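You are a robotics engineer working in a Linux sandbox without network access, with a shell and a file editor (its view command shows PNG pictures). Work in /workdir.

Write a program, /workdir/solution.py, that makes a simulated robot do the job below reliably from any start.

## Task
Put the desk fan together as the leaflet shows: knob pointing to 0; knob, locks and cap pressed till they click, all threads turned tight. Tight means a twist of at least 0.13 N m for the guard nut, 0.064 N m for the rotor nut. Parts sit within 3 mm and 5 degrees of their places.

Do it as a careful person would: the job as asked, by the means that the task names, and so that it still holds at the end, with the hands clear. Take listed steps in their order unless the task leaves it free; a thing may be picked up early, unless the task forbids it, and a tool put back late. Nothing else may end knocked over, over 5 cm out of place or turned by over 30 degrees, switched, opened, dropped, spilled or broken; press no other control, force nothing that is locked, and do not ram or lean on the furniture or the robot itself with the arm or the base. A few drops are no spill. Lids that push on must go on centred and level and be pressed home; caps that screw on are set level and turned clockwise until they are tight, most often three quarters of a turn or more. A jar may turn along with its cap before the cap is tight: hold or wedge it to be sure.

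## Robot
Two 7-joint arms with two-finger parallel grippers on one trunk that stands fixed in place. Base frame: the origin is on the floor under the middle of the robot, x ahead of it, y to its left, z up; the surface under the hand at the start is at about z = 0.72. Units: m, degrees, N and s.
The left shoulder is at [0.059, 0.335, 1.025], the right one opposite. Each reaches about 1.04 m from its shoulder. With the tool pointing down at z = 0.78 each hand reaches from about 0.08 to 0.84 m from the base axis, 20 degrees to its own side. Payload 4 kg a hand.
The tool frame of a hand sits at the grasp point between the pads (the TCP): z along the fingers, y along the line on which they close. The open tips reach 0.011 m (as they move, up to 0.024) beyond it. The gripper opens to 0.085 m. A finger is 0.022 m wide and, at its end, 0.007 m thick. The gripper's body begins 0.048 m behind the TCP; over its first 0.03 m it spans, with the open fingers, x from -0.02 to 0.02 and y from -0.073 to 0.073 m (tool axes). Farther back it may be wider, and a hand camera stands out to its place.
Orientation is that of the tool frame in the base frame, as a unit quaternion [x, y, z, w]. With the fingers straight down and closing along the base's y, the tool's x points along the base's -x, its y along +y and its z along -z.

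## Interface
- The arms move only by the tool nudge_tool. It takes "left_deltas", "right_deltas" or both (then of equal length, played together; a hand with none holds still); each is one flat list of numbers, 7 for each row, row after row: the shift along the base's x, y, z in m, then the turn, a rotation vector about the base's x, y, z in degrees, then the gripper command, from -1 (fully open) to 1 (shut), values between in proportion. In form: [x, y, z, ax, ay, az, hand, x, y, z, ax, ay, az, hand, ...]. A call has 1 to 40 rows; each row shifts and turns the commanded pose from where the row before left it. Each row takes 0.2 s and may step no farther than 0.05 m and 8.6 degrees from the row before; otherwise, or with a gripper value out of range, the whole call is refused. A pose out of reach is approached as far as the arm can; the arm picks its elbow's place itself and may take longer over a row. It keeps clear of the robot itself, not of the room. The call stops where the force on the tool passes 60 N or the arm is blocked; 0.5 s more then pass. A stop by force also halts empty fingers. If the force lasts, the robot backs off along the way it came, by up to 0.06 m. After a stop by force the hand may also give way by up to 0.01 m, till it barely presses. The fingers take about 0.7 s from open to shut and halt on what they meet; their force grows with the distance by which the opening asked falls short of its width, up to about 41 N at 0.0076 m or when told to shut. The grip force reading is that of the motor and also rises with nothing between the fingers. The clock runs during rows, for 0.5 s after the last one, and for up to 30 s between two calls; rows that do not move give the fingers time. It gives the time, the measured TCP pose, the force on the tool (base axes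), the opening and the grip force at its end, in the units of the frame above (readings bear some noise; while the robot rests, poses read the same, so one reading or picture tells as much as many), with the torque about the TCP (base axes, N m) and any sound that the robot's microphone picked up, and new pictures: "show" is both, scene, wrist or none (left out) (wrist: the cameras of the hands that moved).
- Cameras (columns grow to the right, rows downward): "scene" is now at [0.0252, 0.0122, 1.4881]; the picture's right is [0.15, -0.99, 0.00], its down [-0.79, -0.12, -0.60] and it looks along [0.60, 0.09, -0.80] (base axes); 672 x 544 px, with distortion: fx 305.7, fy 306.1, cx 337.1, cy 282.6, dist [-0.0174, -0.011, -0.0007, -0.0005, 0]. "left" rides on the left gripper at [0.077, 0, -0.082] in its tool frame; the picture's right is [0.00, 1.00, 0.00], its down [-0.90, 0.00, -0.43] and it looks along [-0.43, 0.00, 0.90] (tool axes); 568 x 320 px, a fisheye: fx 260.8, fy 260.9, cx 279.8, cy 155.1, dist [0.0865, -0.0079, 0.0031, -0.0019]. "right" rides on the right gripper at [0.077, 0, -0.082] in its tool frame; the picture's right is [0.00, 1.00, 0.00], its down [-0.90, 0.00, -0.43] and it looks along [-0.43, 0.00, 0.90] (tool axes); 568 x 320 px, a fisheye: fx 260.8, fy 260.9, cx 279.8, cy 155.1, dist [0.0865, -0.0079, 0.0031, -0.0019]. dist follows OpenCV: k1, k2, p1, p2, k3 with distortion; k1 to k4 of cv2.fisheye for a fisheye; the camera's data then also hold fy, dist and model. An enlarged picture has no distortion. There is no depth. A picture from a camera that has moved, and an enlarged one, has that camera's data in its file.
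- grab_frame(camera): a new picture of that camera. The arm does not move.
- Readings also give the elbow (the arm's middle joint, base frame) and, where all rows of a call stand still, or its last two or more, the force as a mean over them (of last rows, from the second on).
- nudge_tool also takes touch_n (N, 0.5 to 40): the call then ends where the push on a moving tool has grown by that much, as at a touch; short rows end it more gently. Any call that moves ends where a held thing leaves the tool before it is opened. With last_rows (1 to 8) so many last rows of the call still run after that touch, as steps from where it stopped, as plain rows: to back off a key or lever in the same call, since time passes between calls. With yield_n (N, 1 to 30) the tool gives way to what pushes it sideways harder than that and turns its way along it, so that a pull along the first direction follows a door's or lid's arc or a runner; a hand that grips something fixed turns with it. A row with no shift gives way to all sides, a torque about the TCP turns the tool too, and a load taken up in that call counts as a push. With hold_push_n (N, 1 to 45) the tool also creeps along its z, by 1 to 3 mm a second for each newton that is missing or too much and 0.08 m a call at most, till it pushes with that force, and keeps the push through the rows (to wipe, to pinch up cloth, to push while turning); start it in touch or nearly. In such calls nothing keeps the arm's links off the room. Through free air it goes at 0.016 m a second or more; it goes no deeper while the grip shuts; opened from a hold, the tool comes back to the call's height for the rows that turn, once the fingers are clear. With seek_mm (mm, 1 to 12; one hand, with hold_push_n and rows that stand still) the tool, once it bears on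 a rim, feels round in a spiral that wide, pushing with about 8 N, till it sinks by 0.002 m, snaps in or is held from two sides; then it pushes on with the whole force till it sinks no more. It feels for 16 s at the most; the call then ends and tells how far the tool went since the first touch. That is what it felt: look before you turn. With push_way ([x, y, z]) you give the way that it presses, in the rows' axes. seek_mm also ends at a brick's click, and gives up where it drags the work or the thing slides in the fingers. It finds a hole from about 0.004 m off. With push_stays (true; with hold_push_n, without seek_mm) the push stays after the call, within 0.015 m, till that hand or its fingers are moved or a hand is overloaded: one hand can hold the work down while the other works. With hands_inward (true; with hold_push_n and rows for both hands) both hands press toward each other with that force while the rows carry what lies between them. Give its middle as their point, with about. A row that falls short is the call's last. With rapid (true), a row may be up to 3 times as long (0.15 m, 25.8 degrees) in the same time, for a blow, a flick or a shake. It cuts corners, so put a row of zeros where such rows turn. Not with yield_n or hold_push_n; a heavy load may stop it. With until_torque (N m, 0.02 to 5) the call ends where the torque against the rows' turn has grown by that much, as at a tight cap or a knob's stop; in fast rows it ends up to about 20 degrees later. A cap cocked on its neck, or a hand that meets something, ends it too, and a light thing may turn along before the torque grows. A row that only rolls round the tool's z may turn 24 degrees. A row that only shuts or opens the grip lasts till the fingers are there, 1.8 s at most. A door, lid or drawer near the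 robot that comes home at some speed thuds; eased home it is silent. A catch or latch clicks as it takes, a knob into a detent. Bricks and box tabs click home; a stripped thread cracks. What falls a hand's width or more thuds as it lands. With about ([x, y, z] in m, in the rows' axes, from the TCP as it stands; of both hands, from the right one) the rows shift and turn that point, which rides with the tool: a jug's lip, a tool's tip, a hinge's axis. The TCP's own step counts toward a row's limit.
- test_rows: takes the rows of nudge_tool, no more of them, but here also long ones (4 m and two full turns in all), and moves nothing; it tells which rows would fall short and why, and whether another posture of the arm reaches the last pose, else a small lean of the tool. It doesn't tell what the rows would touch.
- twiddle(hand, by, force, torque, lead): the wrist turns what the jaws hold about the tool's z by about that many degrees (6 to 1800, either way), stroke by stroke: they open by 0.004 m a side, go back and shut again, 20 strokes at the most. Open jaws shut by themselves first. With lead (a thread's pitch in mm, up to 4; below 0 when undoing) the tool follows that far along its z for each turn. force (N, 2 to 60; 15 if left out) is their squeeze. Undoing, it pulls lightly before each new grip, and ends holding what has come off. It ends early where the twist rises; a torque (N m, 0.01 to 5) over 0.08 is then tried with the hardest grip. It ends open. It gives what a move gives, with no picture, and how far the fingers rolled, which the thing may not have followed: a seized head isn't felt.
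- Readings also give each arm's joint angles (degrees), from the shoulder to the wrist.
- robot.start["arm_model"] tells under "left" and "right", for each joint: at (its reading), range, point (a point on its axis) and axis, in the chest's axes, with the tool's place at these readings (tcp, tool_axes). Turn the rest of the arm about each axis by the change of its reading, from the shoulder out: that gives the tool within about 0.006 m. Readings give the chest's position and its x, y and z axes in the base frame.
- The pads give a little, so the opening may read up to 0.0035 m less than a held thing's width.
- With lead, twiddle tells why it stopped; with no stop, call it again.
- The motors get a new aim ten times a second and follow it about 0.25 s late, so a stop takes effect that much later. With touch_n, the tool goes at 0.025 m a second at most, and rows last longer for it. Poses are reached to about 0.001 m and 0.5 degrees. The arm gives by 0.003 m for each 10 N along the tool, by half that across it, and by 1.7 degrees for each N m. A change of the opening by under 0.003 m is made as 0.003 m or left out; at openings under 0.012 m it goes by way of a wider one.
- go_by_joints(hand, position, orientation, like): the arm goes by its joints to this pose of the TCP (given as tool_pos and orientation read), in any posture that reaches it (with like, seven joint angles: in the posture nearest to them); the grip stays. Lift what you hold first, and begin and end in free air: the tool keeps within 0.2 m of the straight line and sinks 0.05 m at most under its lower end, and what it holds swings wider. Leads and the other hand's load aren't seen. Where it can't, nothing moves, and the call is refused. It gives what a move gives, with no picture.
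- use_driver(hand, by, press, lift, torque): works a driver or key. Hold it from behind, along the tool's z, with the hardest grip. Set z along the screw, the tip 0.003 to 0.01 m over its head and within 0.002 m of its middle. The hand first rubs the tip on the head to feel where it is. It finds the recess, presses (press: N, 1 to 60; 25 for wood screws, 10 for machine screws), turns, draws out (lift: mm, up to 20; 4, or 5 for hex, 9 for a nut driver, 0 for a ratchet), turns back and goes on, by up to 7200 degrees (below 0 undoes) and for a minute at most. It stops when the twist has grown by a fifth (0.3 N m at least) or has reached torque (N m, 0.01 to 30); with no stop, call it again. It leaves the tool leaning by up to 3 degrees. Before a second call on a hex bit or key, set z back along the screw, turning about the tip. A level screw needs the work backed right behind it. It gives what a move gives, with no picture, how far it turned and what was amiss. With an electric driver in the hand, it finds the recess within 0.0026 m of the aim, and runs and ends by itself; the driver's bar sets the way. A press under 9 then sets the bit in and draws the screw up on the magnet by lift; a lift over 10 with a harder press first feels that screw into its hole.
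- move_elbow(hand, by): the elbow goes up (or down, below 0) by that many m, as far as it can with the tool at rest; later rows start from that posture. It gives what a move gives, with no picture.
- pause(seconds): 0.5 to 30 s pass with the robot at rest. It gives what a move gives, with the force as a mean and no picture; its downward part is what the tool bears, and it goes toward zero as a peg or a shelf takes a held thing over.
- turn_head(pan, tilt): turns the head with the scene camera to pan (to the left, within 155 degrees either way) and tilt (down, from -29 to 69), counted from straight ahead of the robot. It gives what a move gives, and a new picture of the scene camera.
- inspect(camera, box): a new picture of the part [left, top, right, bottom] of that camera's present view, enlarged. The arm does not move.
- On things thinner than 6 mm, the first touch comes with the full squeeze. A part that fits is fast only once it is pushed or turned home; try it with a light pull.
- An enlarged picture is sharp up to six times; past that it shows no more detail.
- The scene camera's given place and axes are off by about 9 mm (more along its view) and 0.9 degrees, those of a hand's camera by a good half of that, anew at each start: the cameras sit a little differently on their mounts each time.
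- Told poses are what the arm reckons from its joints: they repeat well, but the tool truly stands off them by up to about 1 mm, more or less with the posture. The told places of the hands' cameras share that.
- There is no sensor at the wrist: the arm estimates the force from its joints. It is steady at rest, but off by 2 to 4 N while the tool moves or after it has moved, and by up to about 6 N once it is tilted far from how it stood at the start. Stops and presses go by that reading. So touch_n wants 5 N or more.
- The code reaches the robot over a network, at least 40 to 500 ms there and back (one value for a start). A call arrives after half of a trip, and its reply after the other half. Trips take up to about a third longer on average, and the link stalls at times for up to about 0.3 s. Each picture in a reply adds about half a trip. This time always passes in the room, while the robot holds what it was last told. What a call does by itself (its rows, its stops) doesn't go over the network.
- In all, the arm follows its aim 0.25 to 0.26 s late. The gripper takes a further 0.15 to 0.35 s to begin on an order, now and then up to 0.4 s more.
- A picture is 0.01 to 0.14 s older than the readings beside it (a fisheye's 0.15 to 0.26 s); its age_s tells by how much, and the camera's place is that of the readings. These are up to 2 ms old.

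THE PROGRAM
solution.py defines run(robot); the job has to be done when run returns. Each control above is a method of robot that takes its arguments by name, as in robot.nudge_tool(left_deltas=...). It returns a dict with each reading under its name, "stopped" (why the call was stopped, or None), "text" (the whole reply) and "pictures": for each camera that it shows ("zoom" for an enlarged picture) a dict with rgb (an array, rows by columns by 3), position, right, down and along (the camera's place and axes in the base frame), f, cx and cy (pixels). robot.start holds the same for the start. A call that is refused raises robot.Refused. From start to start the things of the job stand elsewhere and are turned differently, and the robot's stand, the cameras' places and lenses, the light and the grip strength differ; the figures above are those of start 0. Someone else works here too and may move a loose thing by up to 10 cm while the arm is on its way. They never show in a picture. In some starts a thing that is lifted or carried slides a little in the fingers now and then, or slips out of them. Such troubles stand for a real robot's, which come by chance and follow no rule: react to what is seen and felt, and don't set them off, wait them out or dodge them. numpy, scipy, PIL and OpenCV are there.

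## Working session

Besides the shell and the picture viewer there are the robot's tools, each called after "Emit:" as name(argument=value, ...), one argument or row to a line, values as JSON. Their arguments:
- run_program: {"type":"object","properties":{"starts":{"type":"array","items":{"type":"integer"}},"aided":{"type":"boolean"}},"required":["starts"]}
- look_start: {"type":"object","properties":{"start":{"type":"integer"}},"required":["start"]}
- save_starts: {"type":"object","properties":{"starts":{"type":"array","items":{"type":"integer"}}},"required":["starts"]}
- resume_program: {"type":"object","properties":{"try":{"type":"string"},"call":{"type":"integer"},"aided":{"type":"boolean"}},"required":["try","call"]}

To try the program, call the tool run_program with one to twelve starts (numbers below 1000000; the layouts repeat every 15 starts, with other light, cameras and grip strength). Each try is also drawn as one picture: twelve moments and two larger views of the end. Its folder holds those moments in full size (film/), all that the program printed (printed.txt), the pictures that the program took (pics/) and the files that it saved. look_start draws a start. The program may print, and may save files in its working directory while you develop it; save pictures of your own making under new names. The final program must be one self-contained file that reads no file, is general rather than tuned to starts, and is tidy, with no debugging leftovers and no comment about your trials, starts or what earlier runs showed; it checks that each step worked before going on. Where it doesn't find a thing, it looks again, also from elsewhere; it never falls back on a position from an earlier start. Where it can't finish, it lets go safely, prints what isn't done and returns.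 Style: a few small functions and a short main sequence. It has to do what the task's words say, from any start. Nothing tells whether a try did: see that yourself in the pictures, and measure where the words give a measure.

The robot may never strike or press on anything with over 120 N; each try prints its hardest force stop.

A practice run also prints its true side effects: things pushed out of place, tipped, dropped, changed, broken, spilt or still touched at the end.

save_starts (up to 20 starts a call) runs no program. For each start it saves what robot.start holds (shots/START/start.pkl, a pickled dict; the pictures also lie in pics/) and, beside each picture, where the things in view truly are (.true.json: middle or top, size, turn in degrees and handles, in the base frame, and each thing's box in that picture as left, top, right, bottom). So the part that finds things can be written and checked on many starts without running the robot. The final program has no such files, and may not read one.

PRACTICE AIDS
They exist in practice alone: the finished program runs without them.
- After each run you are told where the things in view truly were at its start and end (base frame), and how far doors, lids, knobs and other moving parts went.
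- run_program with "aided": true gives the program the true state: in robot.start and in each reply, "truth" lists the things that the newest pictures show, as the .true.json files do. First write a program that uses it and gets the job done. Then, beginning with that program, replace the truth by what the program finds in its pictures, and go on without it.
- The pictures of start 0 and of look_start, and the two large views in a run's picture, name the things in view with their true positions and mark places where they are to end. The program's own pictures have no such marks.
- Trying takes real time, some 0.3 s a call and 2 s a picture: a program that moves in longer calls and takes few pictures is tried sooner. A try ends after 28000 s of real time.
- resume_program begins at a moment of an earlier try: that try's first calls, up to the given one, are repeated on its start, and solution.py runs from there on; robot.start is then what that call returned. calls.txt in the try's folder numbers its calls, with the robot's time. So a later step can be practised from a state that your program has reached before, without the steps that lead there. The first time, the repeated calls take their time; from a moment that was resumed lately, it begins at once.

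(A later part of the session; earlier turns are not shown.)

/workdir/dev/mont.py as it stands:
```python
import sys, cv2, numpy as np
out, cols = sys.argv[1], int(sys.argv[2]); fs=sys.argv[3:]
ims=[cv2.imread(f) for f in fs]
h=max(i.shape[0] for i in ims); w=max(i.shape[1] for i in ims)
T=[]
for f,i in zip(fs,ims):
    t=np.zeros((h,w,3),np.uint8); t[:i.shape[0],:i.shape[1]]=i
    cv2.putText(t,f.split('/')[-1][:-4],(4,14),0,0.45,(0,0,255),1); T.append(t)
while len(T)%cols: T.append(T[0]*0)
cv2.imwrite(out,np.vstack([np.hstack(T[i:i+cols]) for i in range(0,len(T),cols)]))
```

Emit:
run_program(
  starts=[17,18,20,22,25,27,39,41],
  aided=true,
)

```text
start 17: the program ran to its end; ended at 31 s after 17 calls; force stops 0; side effects: none; picture: runs/010_start17/film.png
truly, at the start (base frame, m): desk fan base middle [0.575, 0.019, 0.798], turned 89.0 degrees; rear fan guard middle [0.528, 0.311, 0.753], turned -88.0 degrees; fan rotor middle [0.724, 0.354, 0.737], turned -43.0 degrees; front fan guard middle [0.552, -0.237, 0.748], turned -87.0 degrees; speed knob middle [0.787, -0.147, 0.732], turned -77.0 degrees; guard nut middle [0.685, 0.229, 0.731], turned -88.0 degrees; rotor nut middle [0.759, 0.232, 0.732], turned -88.0 degrees; guard lock middle [0.74, -0.218, 0.731], turned 35.0 degrees; guard lock middle [0.679, -0.172, 0.731], turned -73.0 degrees; guard lock middle [0.671, -0.228, 0.731], turned 4.0 degrees; guard lock middle [0.731, -0.163, 0.731], turned 162.0 degrees; centre cap middle [0.808, -0.249, 0.73], turned -50.0 degrees; guard draining tray middle [0.64, -0.231, 0.726], turned -87.0 degrees; rotor draining tray middle [0.616, 0.314, 0.726], turned -88.0 degrees; screwdriver middle [0.88, -0.419, 0.731], turned 84.0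 degrees
truly, at the end (base frame, m): desk fan base middle [0.575, 0.019, 0.798], turned 89.0 degrees; rear fan guard middle [0.528, 0.311, 0.753], turned -88.0 degrees; fan rotor middle [0.724, 0.354, 0.737], turned -43.0 degrees; front fan guard middle [0.552, -0.237, 0.748], turned -87.0 degrees; speed knob middle [0.787, -0.147, 0.732], turned -77.0 degrees; guard nut middle [0.685, 0.229, 0.731], turned -88.0 degrees; rotor nut middle [0.759, 0.232, 0.732], turned -88.0 degrees; guard lock middle [0.74, -0.218, 0.731], turned 35.0 degrees; guard lock middle [0.679, -0.172, 0.731], turned -73.0 degrees; guard lock middle [0.671, -0.228, 0.731], turned 4.0 degrees; guard lock middle [0.731, -0.163, 0.731], turned 162.0 degrees; centre cap middle [0.808, -0.249, 0.73], turned -50.0 degrees; cabinet top panel middle [0.534, -0.765, 0.74], turned -94.0 degrees
truly, parts that move: left pink door pivot pin slides from 0 (shut) to 8 (open) mm: -0 at the start, -0 to -0 on the way, -0 at the end; right orange door handle screw turns from 0 (shut) to 720 (open) degrees: 0 at the start, 0 to 0 on the way, 0 at the end

start 18: the program ran to its end; ended at 31 s after 17 calls; force stops 0; side effects: none; picture: runs/010_start18/film.png
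truly, at the start (base frame, m): desk fan base middle [0.603, 0.0, 0.798], turned 77.0 degrees; rear fan guard middle [0.493, 0.237, 0.753], turned -89.0 degrees; fan rotor middle [0.69, 0.277, 0.737], turned -44.0 degrees; front fan guard middle [0.502, -0.27, 0.748], turned -90.0 degrees; speed knob middle [0.728, -0.194, 0.732], turned -113.0 degrees; guard nut middle [0.648, 0.153, 0.731], turned -89.0 degrees; rotor nut middle [0.723, 0.154, 0.732], turned -89.0 degrees; guard lock middle [0.676, -0.285, 0.731], turned 146.0 degrees; guard lock middle [0.627, -0.246, 0.731], turned -69.0 degrees; guard lock middle [0.629, -0.315, 0.731], turned 8.0 degrees; guard lock middle [0.661, -0.409, 0.727], turned 107.0 degrees; centre cap middle [0.725, -0.31, 0.73], turned -90.0 degrees; guard draining tray middle [0.59, -0.27, 0.726], turned -90.0 degrees; rotor draining tray middle [0.581, 0.239, 0.726], turned -89.0 degrees; screwdriver middle [0.83, -0.469, 0.731], turned 84.0 degrees
truly, at the end (base frame, m): desk fan base middle [0.603, 0.0, 0.798], turned 77.0 degrees; rear fan guard middle [0.493, 0.237, 0.753], turned -89.0 degrees; fan rotor middle [0.69, 0.277, 0.737], turned -44.0 degrees; front fan guard middle [0.502, -0.27, 0.748], turned -90.0 degrees; speed knob middle [0.728, -0.194, 0.732], turned -113.0 degrees; guard nut middle [0.648, 0.153, 0.731], turned -89.0 degrees; rotor nut middle [0.723, 0.154, 0.732], turned -89.0 degrees; guard lock middle [0.676, -0.285, 0.731], turned 146.0 degrees; guard lock middle [0.627, -0.246, 0.731], turned -69.0 degrees; guard lock middle [0.629, -0.315, 0.731], turned 8.0 degrees; guard lock middle [0.661, -0.409, 0.727], turned 107.0 degrees; centre cap middle [0.725, -0.31, 0.73], turned -90.0 degrees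; right pink door pivot pin middle [0.658, 0.699, 0.866], slid to -0.0 (shut 0.0, open 0.008)
truly, parts that move: right pink door pivot pin slides from 0 (shut) to 8 (open) mm: -0 at the start, -0 to -0 on the way, -0 at the end; left pink door pivot pin slides from 0 (shut) to 8 (open) mm: -0 at the start, -0 to -0 on the way, -0 at the end

start 20: the program ran to its end; ended at 33 s after 17 calls; force stops 0; side effects: none; picture: runs/010_start20/film.png
truly, at the start (base frame, m): desk fan base middle [0.585, 0.096, 0.798], turned -32.0 degrees; rear fan guard middle [0.552, 0.37, 0.753], turned -90.0 degrees; fan rotor middle [0.75, 0.405, 0.737], turned -45.0 degrees; front fan guard middle [0.552, -0.17, 0.748], turned -90.0 degrees; speed knob middle [0.771, -0.071, 0.732], turned -45.0 degrees; guard nut middle [0.705, 0.282, 0.731], turned -90.0 degrees; rotor nut middle [0.78, 0.282, 0.732], turned -90.0 degrees; guard lock middle [0.673, -0.093, 0.731], turned -166.0 degrees; guard lock middle [0.756, -0.3, 0.727], turned -129.0 degrees; guard lock middle [0.615, -0.304, 0.727], turned 111.0 degrees; guard lock middle [0.718, -0.133, 0.731], turned -70.0 degrees; centre cap middle [0.796, -0.242, 0.73], turned 153.0 degrees; guard draining tray middle [0.64, -0.17, 0.726], turned -90.0 degrees; rotor draining tray middle [0.64, 0.37, 0.726], turned -90.0 degrees
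truly, at the end (base frame, m): desk fan base middle [0.585, 0.096, 0.798], turned -32.0 degrees; rear fan guard middle [0.552, 0.37, 0.753], turned -90.0 degrees; fan rotor middle [0.75, 0.405, 0.737], turned -45.0 degrees; front fan guard middle [0.552, -0.17, 0.748], turned -90.0 degrees; speed knob middle [0.771, -0.071, 0.732], turned -45.0 degrees; guard nut middle [0.705, 0.282, 0.731], turned -90.0 degrees; rotor nut middle [0.78, 0.282, 0.732], turned -90.0 degrees; guard lock middle [0.673, -0.093, 0.731], turned -166.0 degrees; guard lock middle [0.756, -0.3, 0.727], turned -129.0 degrees; guard lock middle [0.615, -0.304, 0.727], turned 111.0 degrees; guard lock middle [0.718, -0.133, 0.731], turned -70.0 degrees; centre cap middle [0.796, -0.242, 0.73], turned 153.0 degrees; cabinet top panel middle [0.534, -0.715, 0.74], turned -94.0 degrees; rotor draining tray middle [0.64, 0.37, 0.726], turned -90.0 degrees
truly, parts that move: left pink door pivot pin slides from 0 (shut) to 8 (open) mm: -0 at the start, -0 to -0 on the way, -0 at the end; right orange cabinet door turns from 0 (shut) to 150 (open) degrees: 0 at the start, 0 to 0 on the way, 0 at the end

start 22: the program ran to its end; ended at 30 s after 17 calls; force stops 0; side effects: none; picture: runs/010_start22/film.png
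truly, at the start (base frame, m): desk fan base middle [0.61, 0.042, 0.798], turned 178.0 degrees; rear fan guard middle [0.541, 0.307, 0.753], turned -90.0 degrees; fan rotor middle [0.739, 0.343, 0.737], turned -45.0 degrees; front fan guard middle [0.578, -0.217, 0.748], turned 2.0 degrees; speed knob middle [0.776, -0.155, 0.732], turned -116.0 degrees; guard nut middle [0.694, 0.22, 0.731], turned -90.0 degrees; rotor nut middle [0.769, 0.22, 0.732], turned -90.0 degrees; guard lock middle [0.7, -0.139, 0.731], turned -90.0 degrees; guard lock middle [0.727, -0.205, 0.731], turned 66.0 degrees; guard lock middle [0.717, -0.351, 0.727], turned -55.0 degrees; guard lock middle [0.7, -0.301, 0.731], turned -90.0 degrees; centre cap middle [0.784, -0.294, 0.73], turned -156.0 degrees; guard draining tray middle [0.64, -0.22, 0.726], turned -90.0 degrees; rotor draining tray middle [0.629, 0.308, 0.726], turned -90.0 degrees
truly, at the end (base frame, m): desk fan base middle [0.61, 0.042, 0.798], turned 178.0 degrees; rear fan guard middle [0.541, 0.307, 0.753], turned -90.0 degrees; fan rotor middle [0.739, 0.343, 0.737], turned -45.0 degrees; front fan guard middle [0.578, -0.217, 0.748], turned 2.0 degrees; speed knob middle [0.776, -0.155, 0.732], turned -116.0 degrees; guard nut middle [0.694, 0.22, 0.731], turned -90.0 degrees; rotor nut middle [0.769, 0.22, 0.732], turned -90.0 degrees; guard lock middle [0.7, -0.139, 0.731], turned -90.0 degrees; guard lock middle [0.727, -0.205, 0.731], turned 66.0 degrees; guard lock middle [0.717, -0.351, 0.727], turned -55.0 degrees; guard lock middle [0.7, -0.301, 0.731], turned -90.0 degrees; centre cap middle [0.784, -0.294, 0.73], turned -156.0 degrees; cabinet top panel middle [0.534, -0.765, 0.74], turned -94.0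 degrees
truly, parts that move: left pink door pivot pin slides from 0 (shut) to 8 (open) mm: -0 at the start, -0 to -0 on the way, -0 at the end; left teal door handle screw turns from 0 (shut) to 720 (open) degrees: -0 at the start, -0 to -0 on the way, -0 at the end; right orange cabinet door turns from 0 (shut) to 150 (open) degrees: 0 at the start, 0 to 0 on the way, 0 at the end

start 25: the program ran to its end; ended at 29 s after 17 calls; force stops 0; side effects: none; picture: runs/010_start25/film.png
truly, at the start (base frame, m): desk fan base middle [0.607, -0.009, 0.798], turned 94.0 degrees; rear fan guard middle [0.552, 0.22, 0.753], turned -90.0 degrees; fan rotor middle [0.75, 0.255, 0.737], turned -45.0 degrees; front fan guard middle [0.562, -0.322, 0.748], turned -92.0 degrees; speed knob middle [0.785, -0.316, 0.732], turned -119.0 degrees; guard nut middle [0.705, 0.132, 0.731], turned -90.0 degrees; rotor nut middle [0.78, 0.132, 0.732], turned -90.0 degrees; guard lock middle [0.691, -0.268, 0.731], turned 169.0 degrees; guard lock middle [0.723, -0.316, 0.731], turned 123.0 degrees; guard lock middle [0.731, -0.245, 0.731], turned -96.0 degrees; guard lock middle [0.695, -0.426, 0.731], turned -122.0 degrees; centre cap middle [0.788, -0.413, 0.73], turned 51.0 degrees; guard draining tray middle [0.65, -0.325, 0.726], turned -92.0 degrees; rotor draining tray middle [0.64, 0.22, 0.726], turned -90.0 degrees
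truly, at the end (base frame, m): desk fan base middle [0.607, -0.009, 0.798], turned 94.0 degrees; rear fan guard middle [0.552, 0.22, 0.753], turned -90.0 degrees; fan rotor middle [0.75, 0.255, 0.737], turned -45.0 degrees; front fan guard middle [0.562, -0.322, 0.748], turned -92.0 degrees; speed knob middle [0.785, -0.316, 0.732], turned -119.0 degrees; guard nut middle [0.705, 0.132, 0.731], turned -90.0 degrees; rotor nut middle [0.78, 0.132, 0.732], turned -90.0 degrees; guard lock middle [0.691, -0.268, 0.731], turned 169.0 degrees; guard lock middle [0.723, -0.316, 0.731], turned 123.0 degrees; guard lock middle [0.731, -0.245, 0.731], turned -96.0 degrees; guard lock middle [0.695, -0.426, 0.731], turned -122.0 degrees; centre cap middle [0.788, -0.413, 0.73], turned 51.0 degrees; right pink door pivot pin middle [0.708, 0.649, 0.866], slid to -0.0 (shut 0.0, open 0.008)
truly, parts that move: right pink door pivot pin slides from 0 (shut) to 8 (open) mm: -0 at the start, -0 to -0 on the way, -0 at the end; loose right panel upper rear barb slides from 0 (shut) to 4 (open) mm: -0 at the start, -0 to -0 on the way, -0 at the end

start 27: the program ran to its end; ended at 31 s after 17 calls; force stops 0; side effects: none; picture: runs/010_start27/film.png
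truly, at the start (base frame, m): desk fan base middle [0.591, 0.096, 0.798], turned 113.0 degrees; rear fan guard middle [0.531, 0.374, 0.753], turned -91.0 degrees; fan rotor middle [0.729, 0.407, 0.737], turned -46.0 degrees; front fan guard middle [0.552, -0.17, 0.748], turned -90.0 degrees; speed knob middle [0.693, -0.078, 0.732], turned 127.0 degrees; guard nut middle [0.683, 0.285, 0.731], turned -91.0 degrees; rotor nut middle [0.758, 0.284, 0.732], turned -91.0 degrees; guard lock middle [0.737, -0.088, 0.731], turned -148.0 degrees; guard lock middle [0.737, -0.135, 0.731], turned 133.0 degrees; guard lock middle [0.759, -0.168, 0.731], turned -84.0 degrees; guard lock middle [0.724, -0.275, 0.731], turned -67.0 degrees; centre cap middle [0.731, -0.214, 0.73], turned 170.0 degrees; rotor draining tray middle [0.619, 0.374, 0.726], turned -91.0 degrees; guard draining tray middle [0.64, -0.17, 0.726], turned -90.0 degrees
truly, at the end (base frame, m): desk fan base middle [0.591, 0.096, 0.798], turned 113.0 degrees; rear fan guard middle [0.531, 0.374, 0.753], turned -91.0 degrees; fan rotor middle [0.729, 0.407, 0.737], turned -46.0 degrees; front fan guard middle [0.552, -0.17, 0.748], turned -90.0 degrees; speed knob middle [0.693, -0.078, 0.732], turned 127.0 degrees; guard nut middle [0.683, 0.285, 0.731], turned -91.0 degrees; rotor nut middle [0.758, 0.284, 0.732], turned -91.0 degrees; guard lock middle [0.737, -0.088, 0.731], turned -148.0 degrees; guard lock middle [0.737, -0.135, 0.731], turned 133.0 degrees; guard lock middle [0.759, -0.168, 0.731], turned -84.0 degrees; guard lock middle [0.724, -0.275, 0.731], turned -67.0 degrees; centre cap middle [0.731, -0.214, 0.73], turned 170.0 degrees; cabinet top panel middle [0.534, -0.715, 0.74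], turned -94.0 degrees; rotor draining tray middle [0.619, 0.374, 0.726], turned -91.0 degrees
truly, parts that move: right pink door pivot pin slides from 0 (shut) to 8 (open) mm: -0 at the start, -0 to -0 on the way, -0 at the end; left pink door pivot pin slides from 0 (shut) to 8 (open) mm: -0 at the start, -0 to -0 on the way, -0 at the end; right orange door handle screw turns from 0 (shut) to 720 (open) degrees: 0 at the start, 0 to 0 on the way, 0 at the end

start 39: the program ran to its end; ended at 30 s after 17 calls; force stops 0; side effects: none; picture: runs/010_start39/film.png
truly, at the start (base frame, m): desk fan base middle [0.562, 0.027, 0.798], turned -102.0 degrees; rear fan guard middle [0.43, 0.267, 0.753], turned -89.0 degrees; fan rotor middle [0.627, 0.306, 0.737], turned -44.0 degrees; front fan guard middle [0.457, -0.264, 0.748], turned -93.0 degrees; speed knob middle [0.682, -0.232, 0.732], turned -93.0 degrees; guard nut middle [0.584, 0.182, 0.731], turned -89.0 degrees; rotor nut middle [0.659, 0.184, 0.732], turned -89.0 degrees; guard lock middle [0.609, -0.192, 0.731], turned -93.0 degrees; guard lock middle [0.583, -0.269, 0.731], turned -81.0 degrees; guard lock middle [0.661, -0.268, 0.731], turned 65.0 degrees; guard lock middle [0.586, -0.222, 0.731], turned -170.0 degrees; centre cap middle [0.706, -0.358, 0.73], turned -144.0 degrees; guard draining tray middle [0.545, -0.269, 0.726], turned -93.0 degrees; rotor draining tray middle [0.518, 0.269, 0.726], turned -89.0 degrees
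truly, at the end (base frame, m): desk fan base middle [0.562, 0.027, 0.798], turned -102.0 degrees; rear fan guard middle [0.43, 0.267, 0.753], turned -89.0 degrees; fan rotor middle [0.627, 0.306, 0.737], turned -44.0 degrees; front fan guard middle [0.457, -0.264, 0.748], turned -93.0 degrees; speed knob middle [0.682, -0.232, 0.732], turned -93.0 degrees; guard nut middle [0.584, 0.182, 0.731], turned -89.0 degrees; rotor nut middle [0.659, 0.184, 0.732], turned -89.0 degrees; guard lock middle [0.609, -0.192, 0.731], turned -93.0 degrees; guard lock middle [0.583, -0.269, 0.731], turned -81.0 degrees; guard lock middle [0.661, -0.268, 0.731], turned 65.0 degrees; guard lock middle [0.586, -0.222, 0.731], turned -170.0 degrees; centre cap middle [0.706, -0.358, 0.73], turned -144.0 degrees; right pink door pivot pin middle [0.608, 0.699, 0.866], slid to -0.0 (shut 0.0, open 0.008); rotor draining tray middle [0.518, 0.269, 0.726], turned -89.0 degrees; guard draining tray middle [0.545, -0.269, 0.726], turned -93.0 degrees; cabinet top panel middle [0.434, -0.815, 0.74], turned -94.0 degrees
truly, parts that move: right pink door pivot pin slides from 0 (shut) to 8 (open) mm: -0 at the start, -0 to -0 on the way, -0 at the end; left pink door pivot pin slides from 0 (shut) to 8 (open) mm: -0 at the start, -0 to -0 on the way, -0 at the end

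start 41: the program ran to its end; ended at 29 s after 17 calls; force stops 0; side effects: none; picture: runs/010_start41/film.png
truly, at the start (base frame, m): desk fan base middle [0.486, 0.006, 0.798], turned -136.0 degrees; rear fan guard middle [0.502, 0.27, 0.753], turned -90.0 degrees; fan rotor middle [0.7, 0.305, 0.737], turned -45.0 degrees; front fan guard middle [0.502, -0.27, 0.748], turned -90.0 degrees; speed knob middle [0.724, -0.186, 0.732], turned -72.0 degrees; guard nut middle [0.655, 0.182, 0.731], turned -90.0 degrees; rotor nut middle [0.73, 0.182, 0.732], turned -90.0 degrees; guard lock middle [0.581, -0.405, 0.727], turned -100.0 degrees; guard lock middle [0.67, -0.251, 0.731], turned 56.0 degrees; guard lock middle [0.66, -0.378, 0.731], turned 95.0 degrees; guard lock middle [0.65, -0.351, 0.731], turned -90.0 degrees; centre cap middle [0.725, -0.31, 0.73], turned -90.0 degrees; rotor draining tray middle [0.59, 0.27, 0.726], turned -90.0 degrees; guard draining tray middle [0.59, -0.27, 0.726], turned -90.0 degrees
truly, at the end (base frame, m): desk fan base middle [0.486, 0.006, 0.798], turned -136.0 degrees; rear fan guard middle [0.502, 0.27, 0.753], turned -90.0 degrees; fan rotor middle [0.7, 0.305, 0.737], turned -45.0 degrees; front fan guard middle [0.502, -0.27, 0.748], turned -90.0 degrees; speed knob middle [0.724, -0.186, 0.732], turned -72.0 degrees; guard nut middle [0.655, 0.182, 0.731], turned -90.0 degrees; rotor nut middle [0.73, 0.182, 0.732], turned -90.0 degrees; guard lock middle [0.581, -0.405, 0.727], turned -100.0 degrees; guard lock middle [0.67, -0.251, 0.731], turned 56.0 degrees; guard lock middle [0.66, -0.378, 0.731], turned 95.0 degrees; guard lock middle [0.65, -0.351, 0.731], turned -90.0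 degrees; centre cap middle [0.725, -0.31, 0.73], turned -90.0 degrees; right pink door pivot pin middle [0.658, 0.699, 0.866], slid to -0.0 (shut 0.0, open 0.008); right pink door handle screw middle [0.691, 0.683, 0.884], turned to 0.0 degrees (shut 0.0, open 720.0)
truly, parts that move: right pink door pivot pin slides from 0 (shut) to 8 (open) mm: -0 at the start, -0 to -0 on the way, -0 at the end; right pink door handle screw turns from 0 (shut) to 720 (open) degrees: 0 at the start, 0 to 0 on the way, 0 at the end; left pink door pivot pin slides from 0 (shut) to 8 (open) mm: -0 at the start, -0 to -0 on the way, -0 at the end
```

```bash
cd /workdir/runs; ls; python3 ../dev/mont.py /tmp/a.png 4 $(for d in 010* 012* 014*; do echo $d/left0.jpg $d/left1.jpg $d/right0.jpg $d/right1.jpg; done); python3 -c "
import cv2; i=cv2.imread('/tmp/a.png'); cv2.imwrite('/tmp/a.png',cv2.resize(i,None,fx=.7,fy=.7,interpolation=cv2.INTER_AREA))"
```

```text
001_start0
003_start0
004_start0
005_start0
006_start0
007_start0
008_start0
009_start1
010_start17
010_start18
010_start20
010_start22
010_start25
010_start27
010_start39
010_start41[ WARN:0@0.085] global loadsave.cpp:275 findDecoder imread_('012*/left0.jpg'): can't open/read file: check file path/integrity
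[ WARN:0@0.086] global loadsave.cpp:275 findDecoder imread_('012*/left1.jpg'): can't open/read file: check file path/integrity
[ WARN:0@0.086] global loadsave.cpp:275 findDecoder imread_('012*/right0.jpg'): can't open/read file: check file path/integrity
[ WARN:0@0.086] global loadsave.cpp:275 findDecoder imread_('012*/right1.jpg'): can't open/read file: check file path/integrity
[ WARN:0@0.086] global loadsave.cpp:275 findDecoder imread_('014*/left0.jpg'): can't open/read file: check file path/integrity
[ WARN:0@0.086] global loadsave.cpp:275 findDecoder imread_('014*/left1.jpg'): can't open/read file: check file path/integrity
[ WARN:0@0.086] global loadsave.cpp:275 findDecoder imread_('014*/right0.jpg'): can't open/read file: check file path/integrity
[ WARN:0@0.086] global loadsave.cpp:275 findDecoder imread_('014*/right1.jpg'): can't open/read file: check file path/integrity
Traceback (most recent call last):
  File "/workdir/runs/../dev/mont.py", line 4, in <module>
    h=max(i.shape[0] for i in ims); w=max(i.shape[1] for i in ims)
  File "/workdir/runs/../dev/mont.py", line 4, in <genexpr>
    h=max(i.shape[0] for i in ims); w=max(i.shape[1] for i in ims)
          ^^^^^^^
AttributeError: 'NoneType' object has no attribute 'shape'
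```

```bash
cd /workdir/runs; python3 ../dev/mont.py /tmp/a.png 4 $(for d in 010_start17 010_start22 010_start41; do echo $d/left0.jpg $d/left1.jpg $d/right0.jpg $d/right1.jpg; done); python3 -c "
import cv2; i=cv2.imread('/tmp/a.png'); cv2.imwrite('/tmp/a.png',cv2.resize(i,None,fx=.7,fy=.7,interpolation=cv2.INTER_AREA))"; python3 ../dev/mont.py /tmp/b.png 4 010*/tile1.jpg;  python3 -c "
import cv2; i=cv2.imread('/tmp/b.png'); cv2.imwrite('/tmp/b.png',cv2.resize(i,None,fx=.6,fy=.6,interpolation=cv2.INTER_AREA))"
```

```text
(no output)
```

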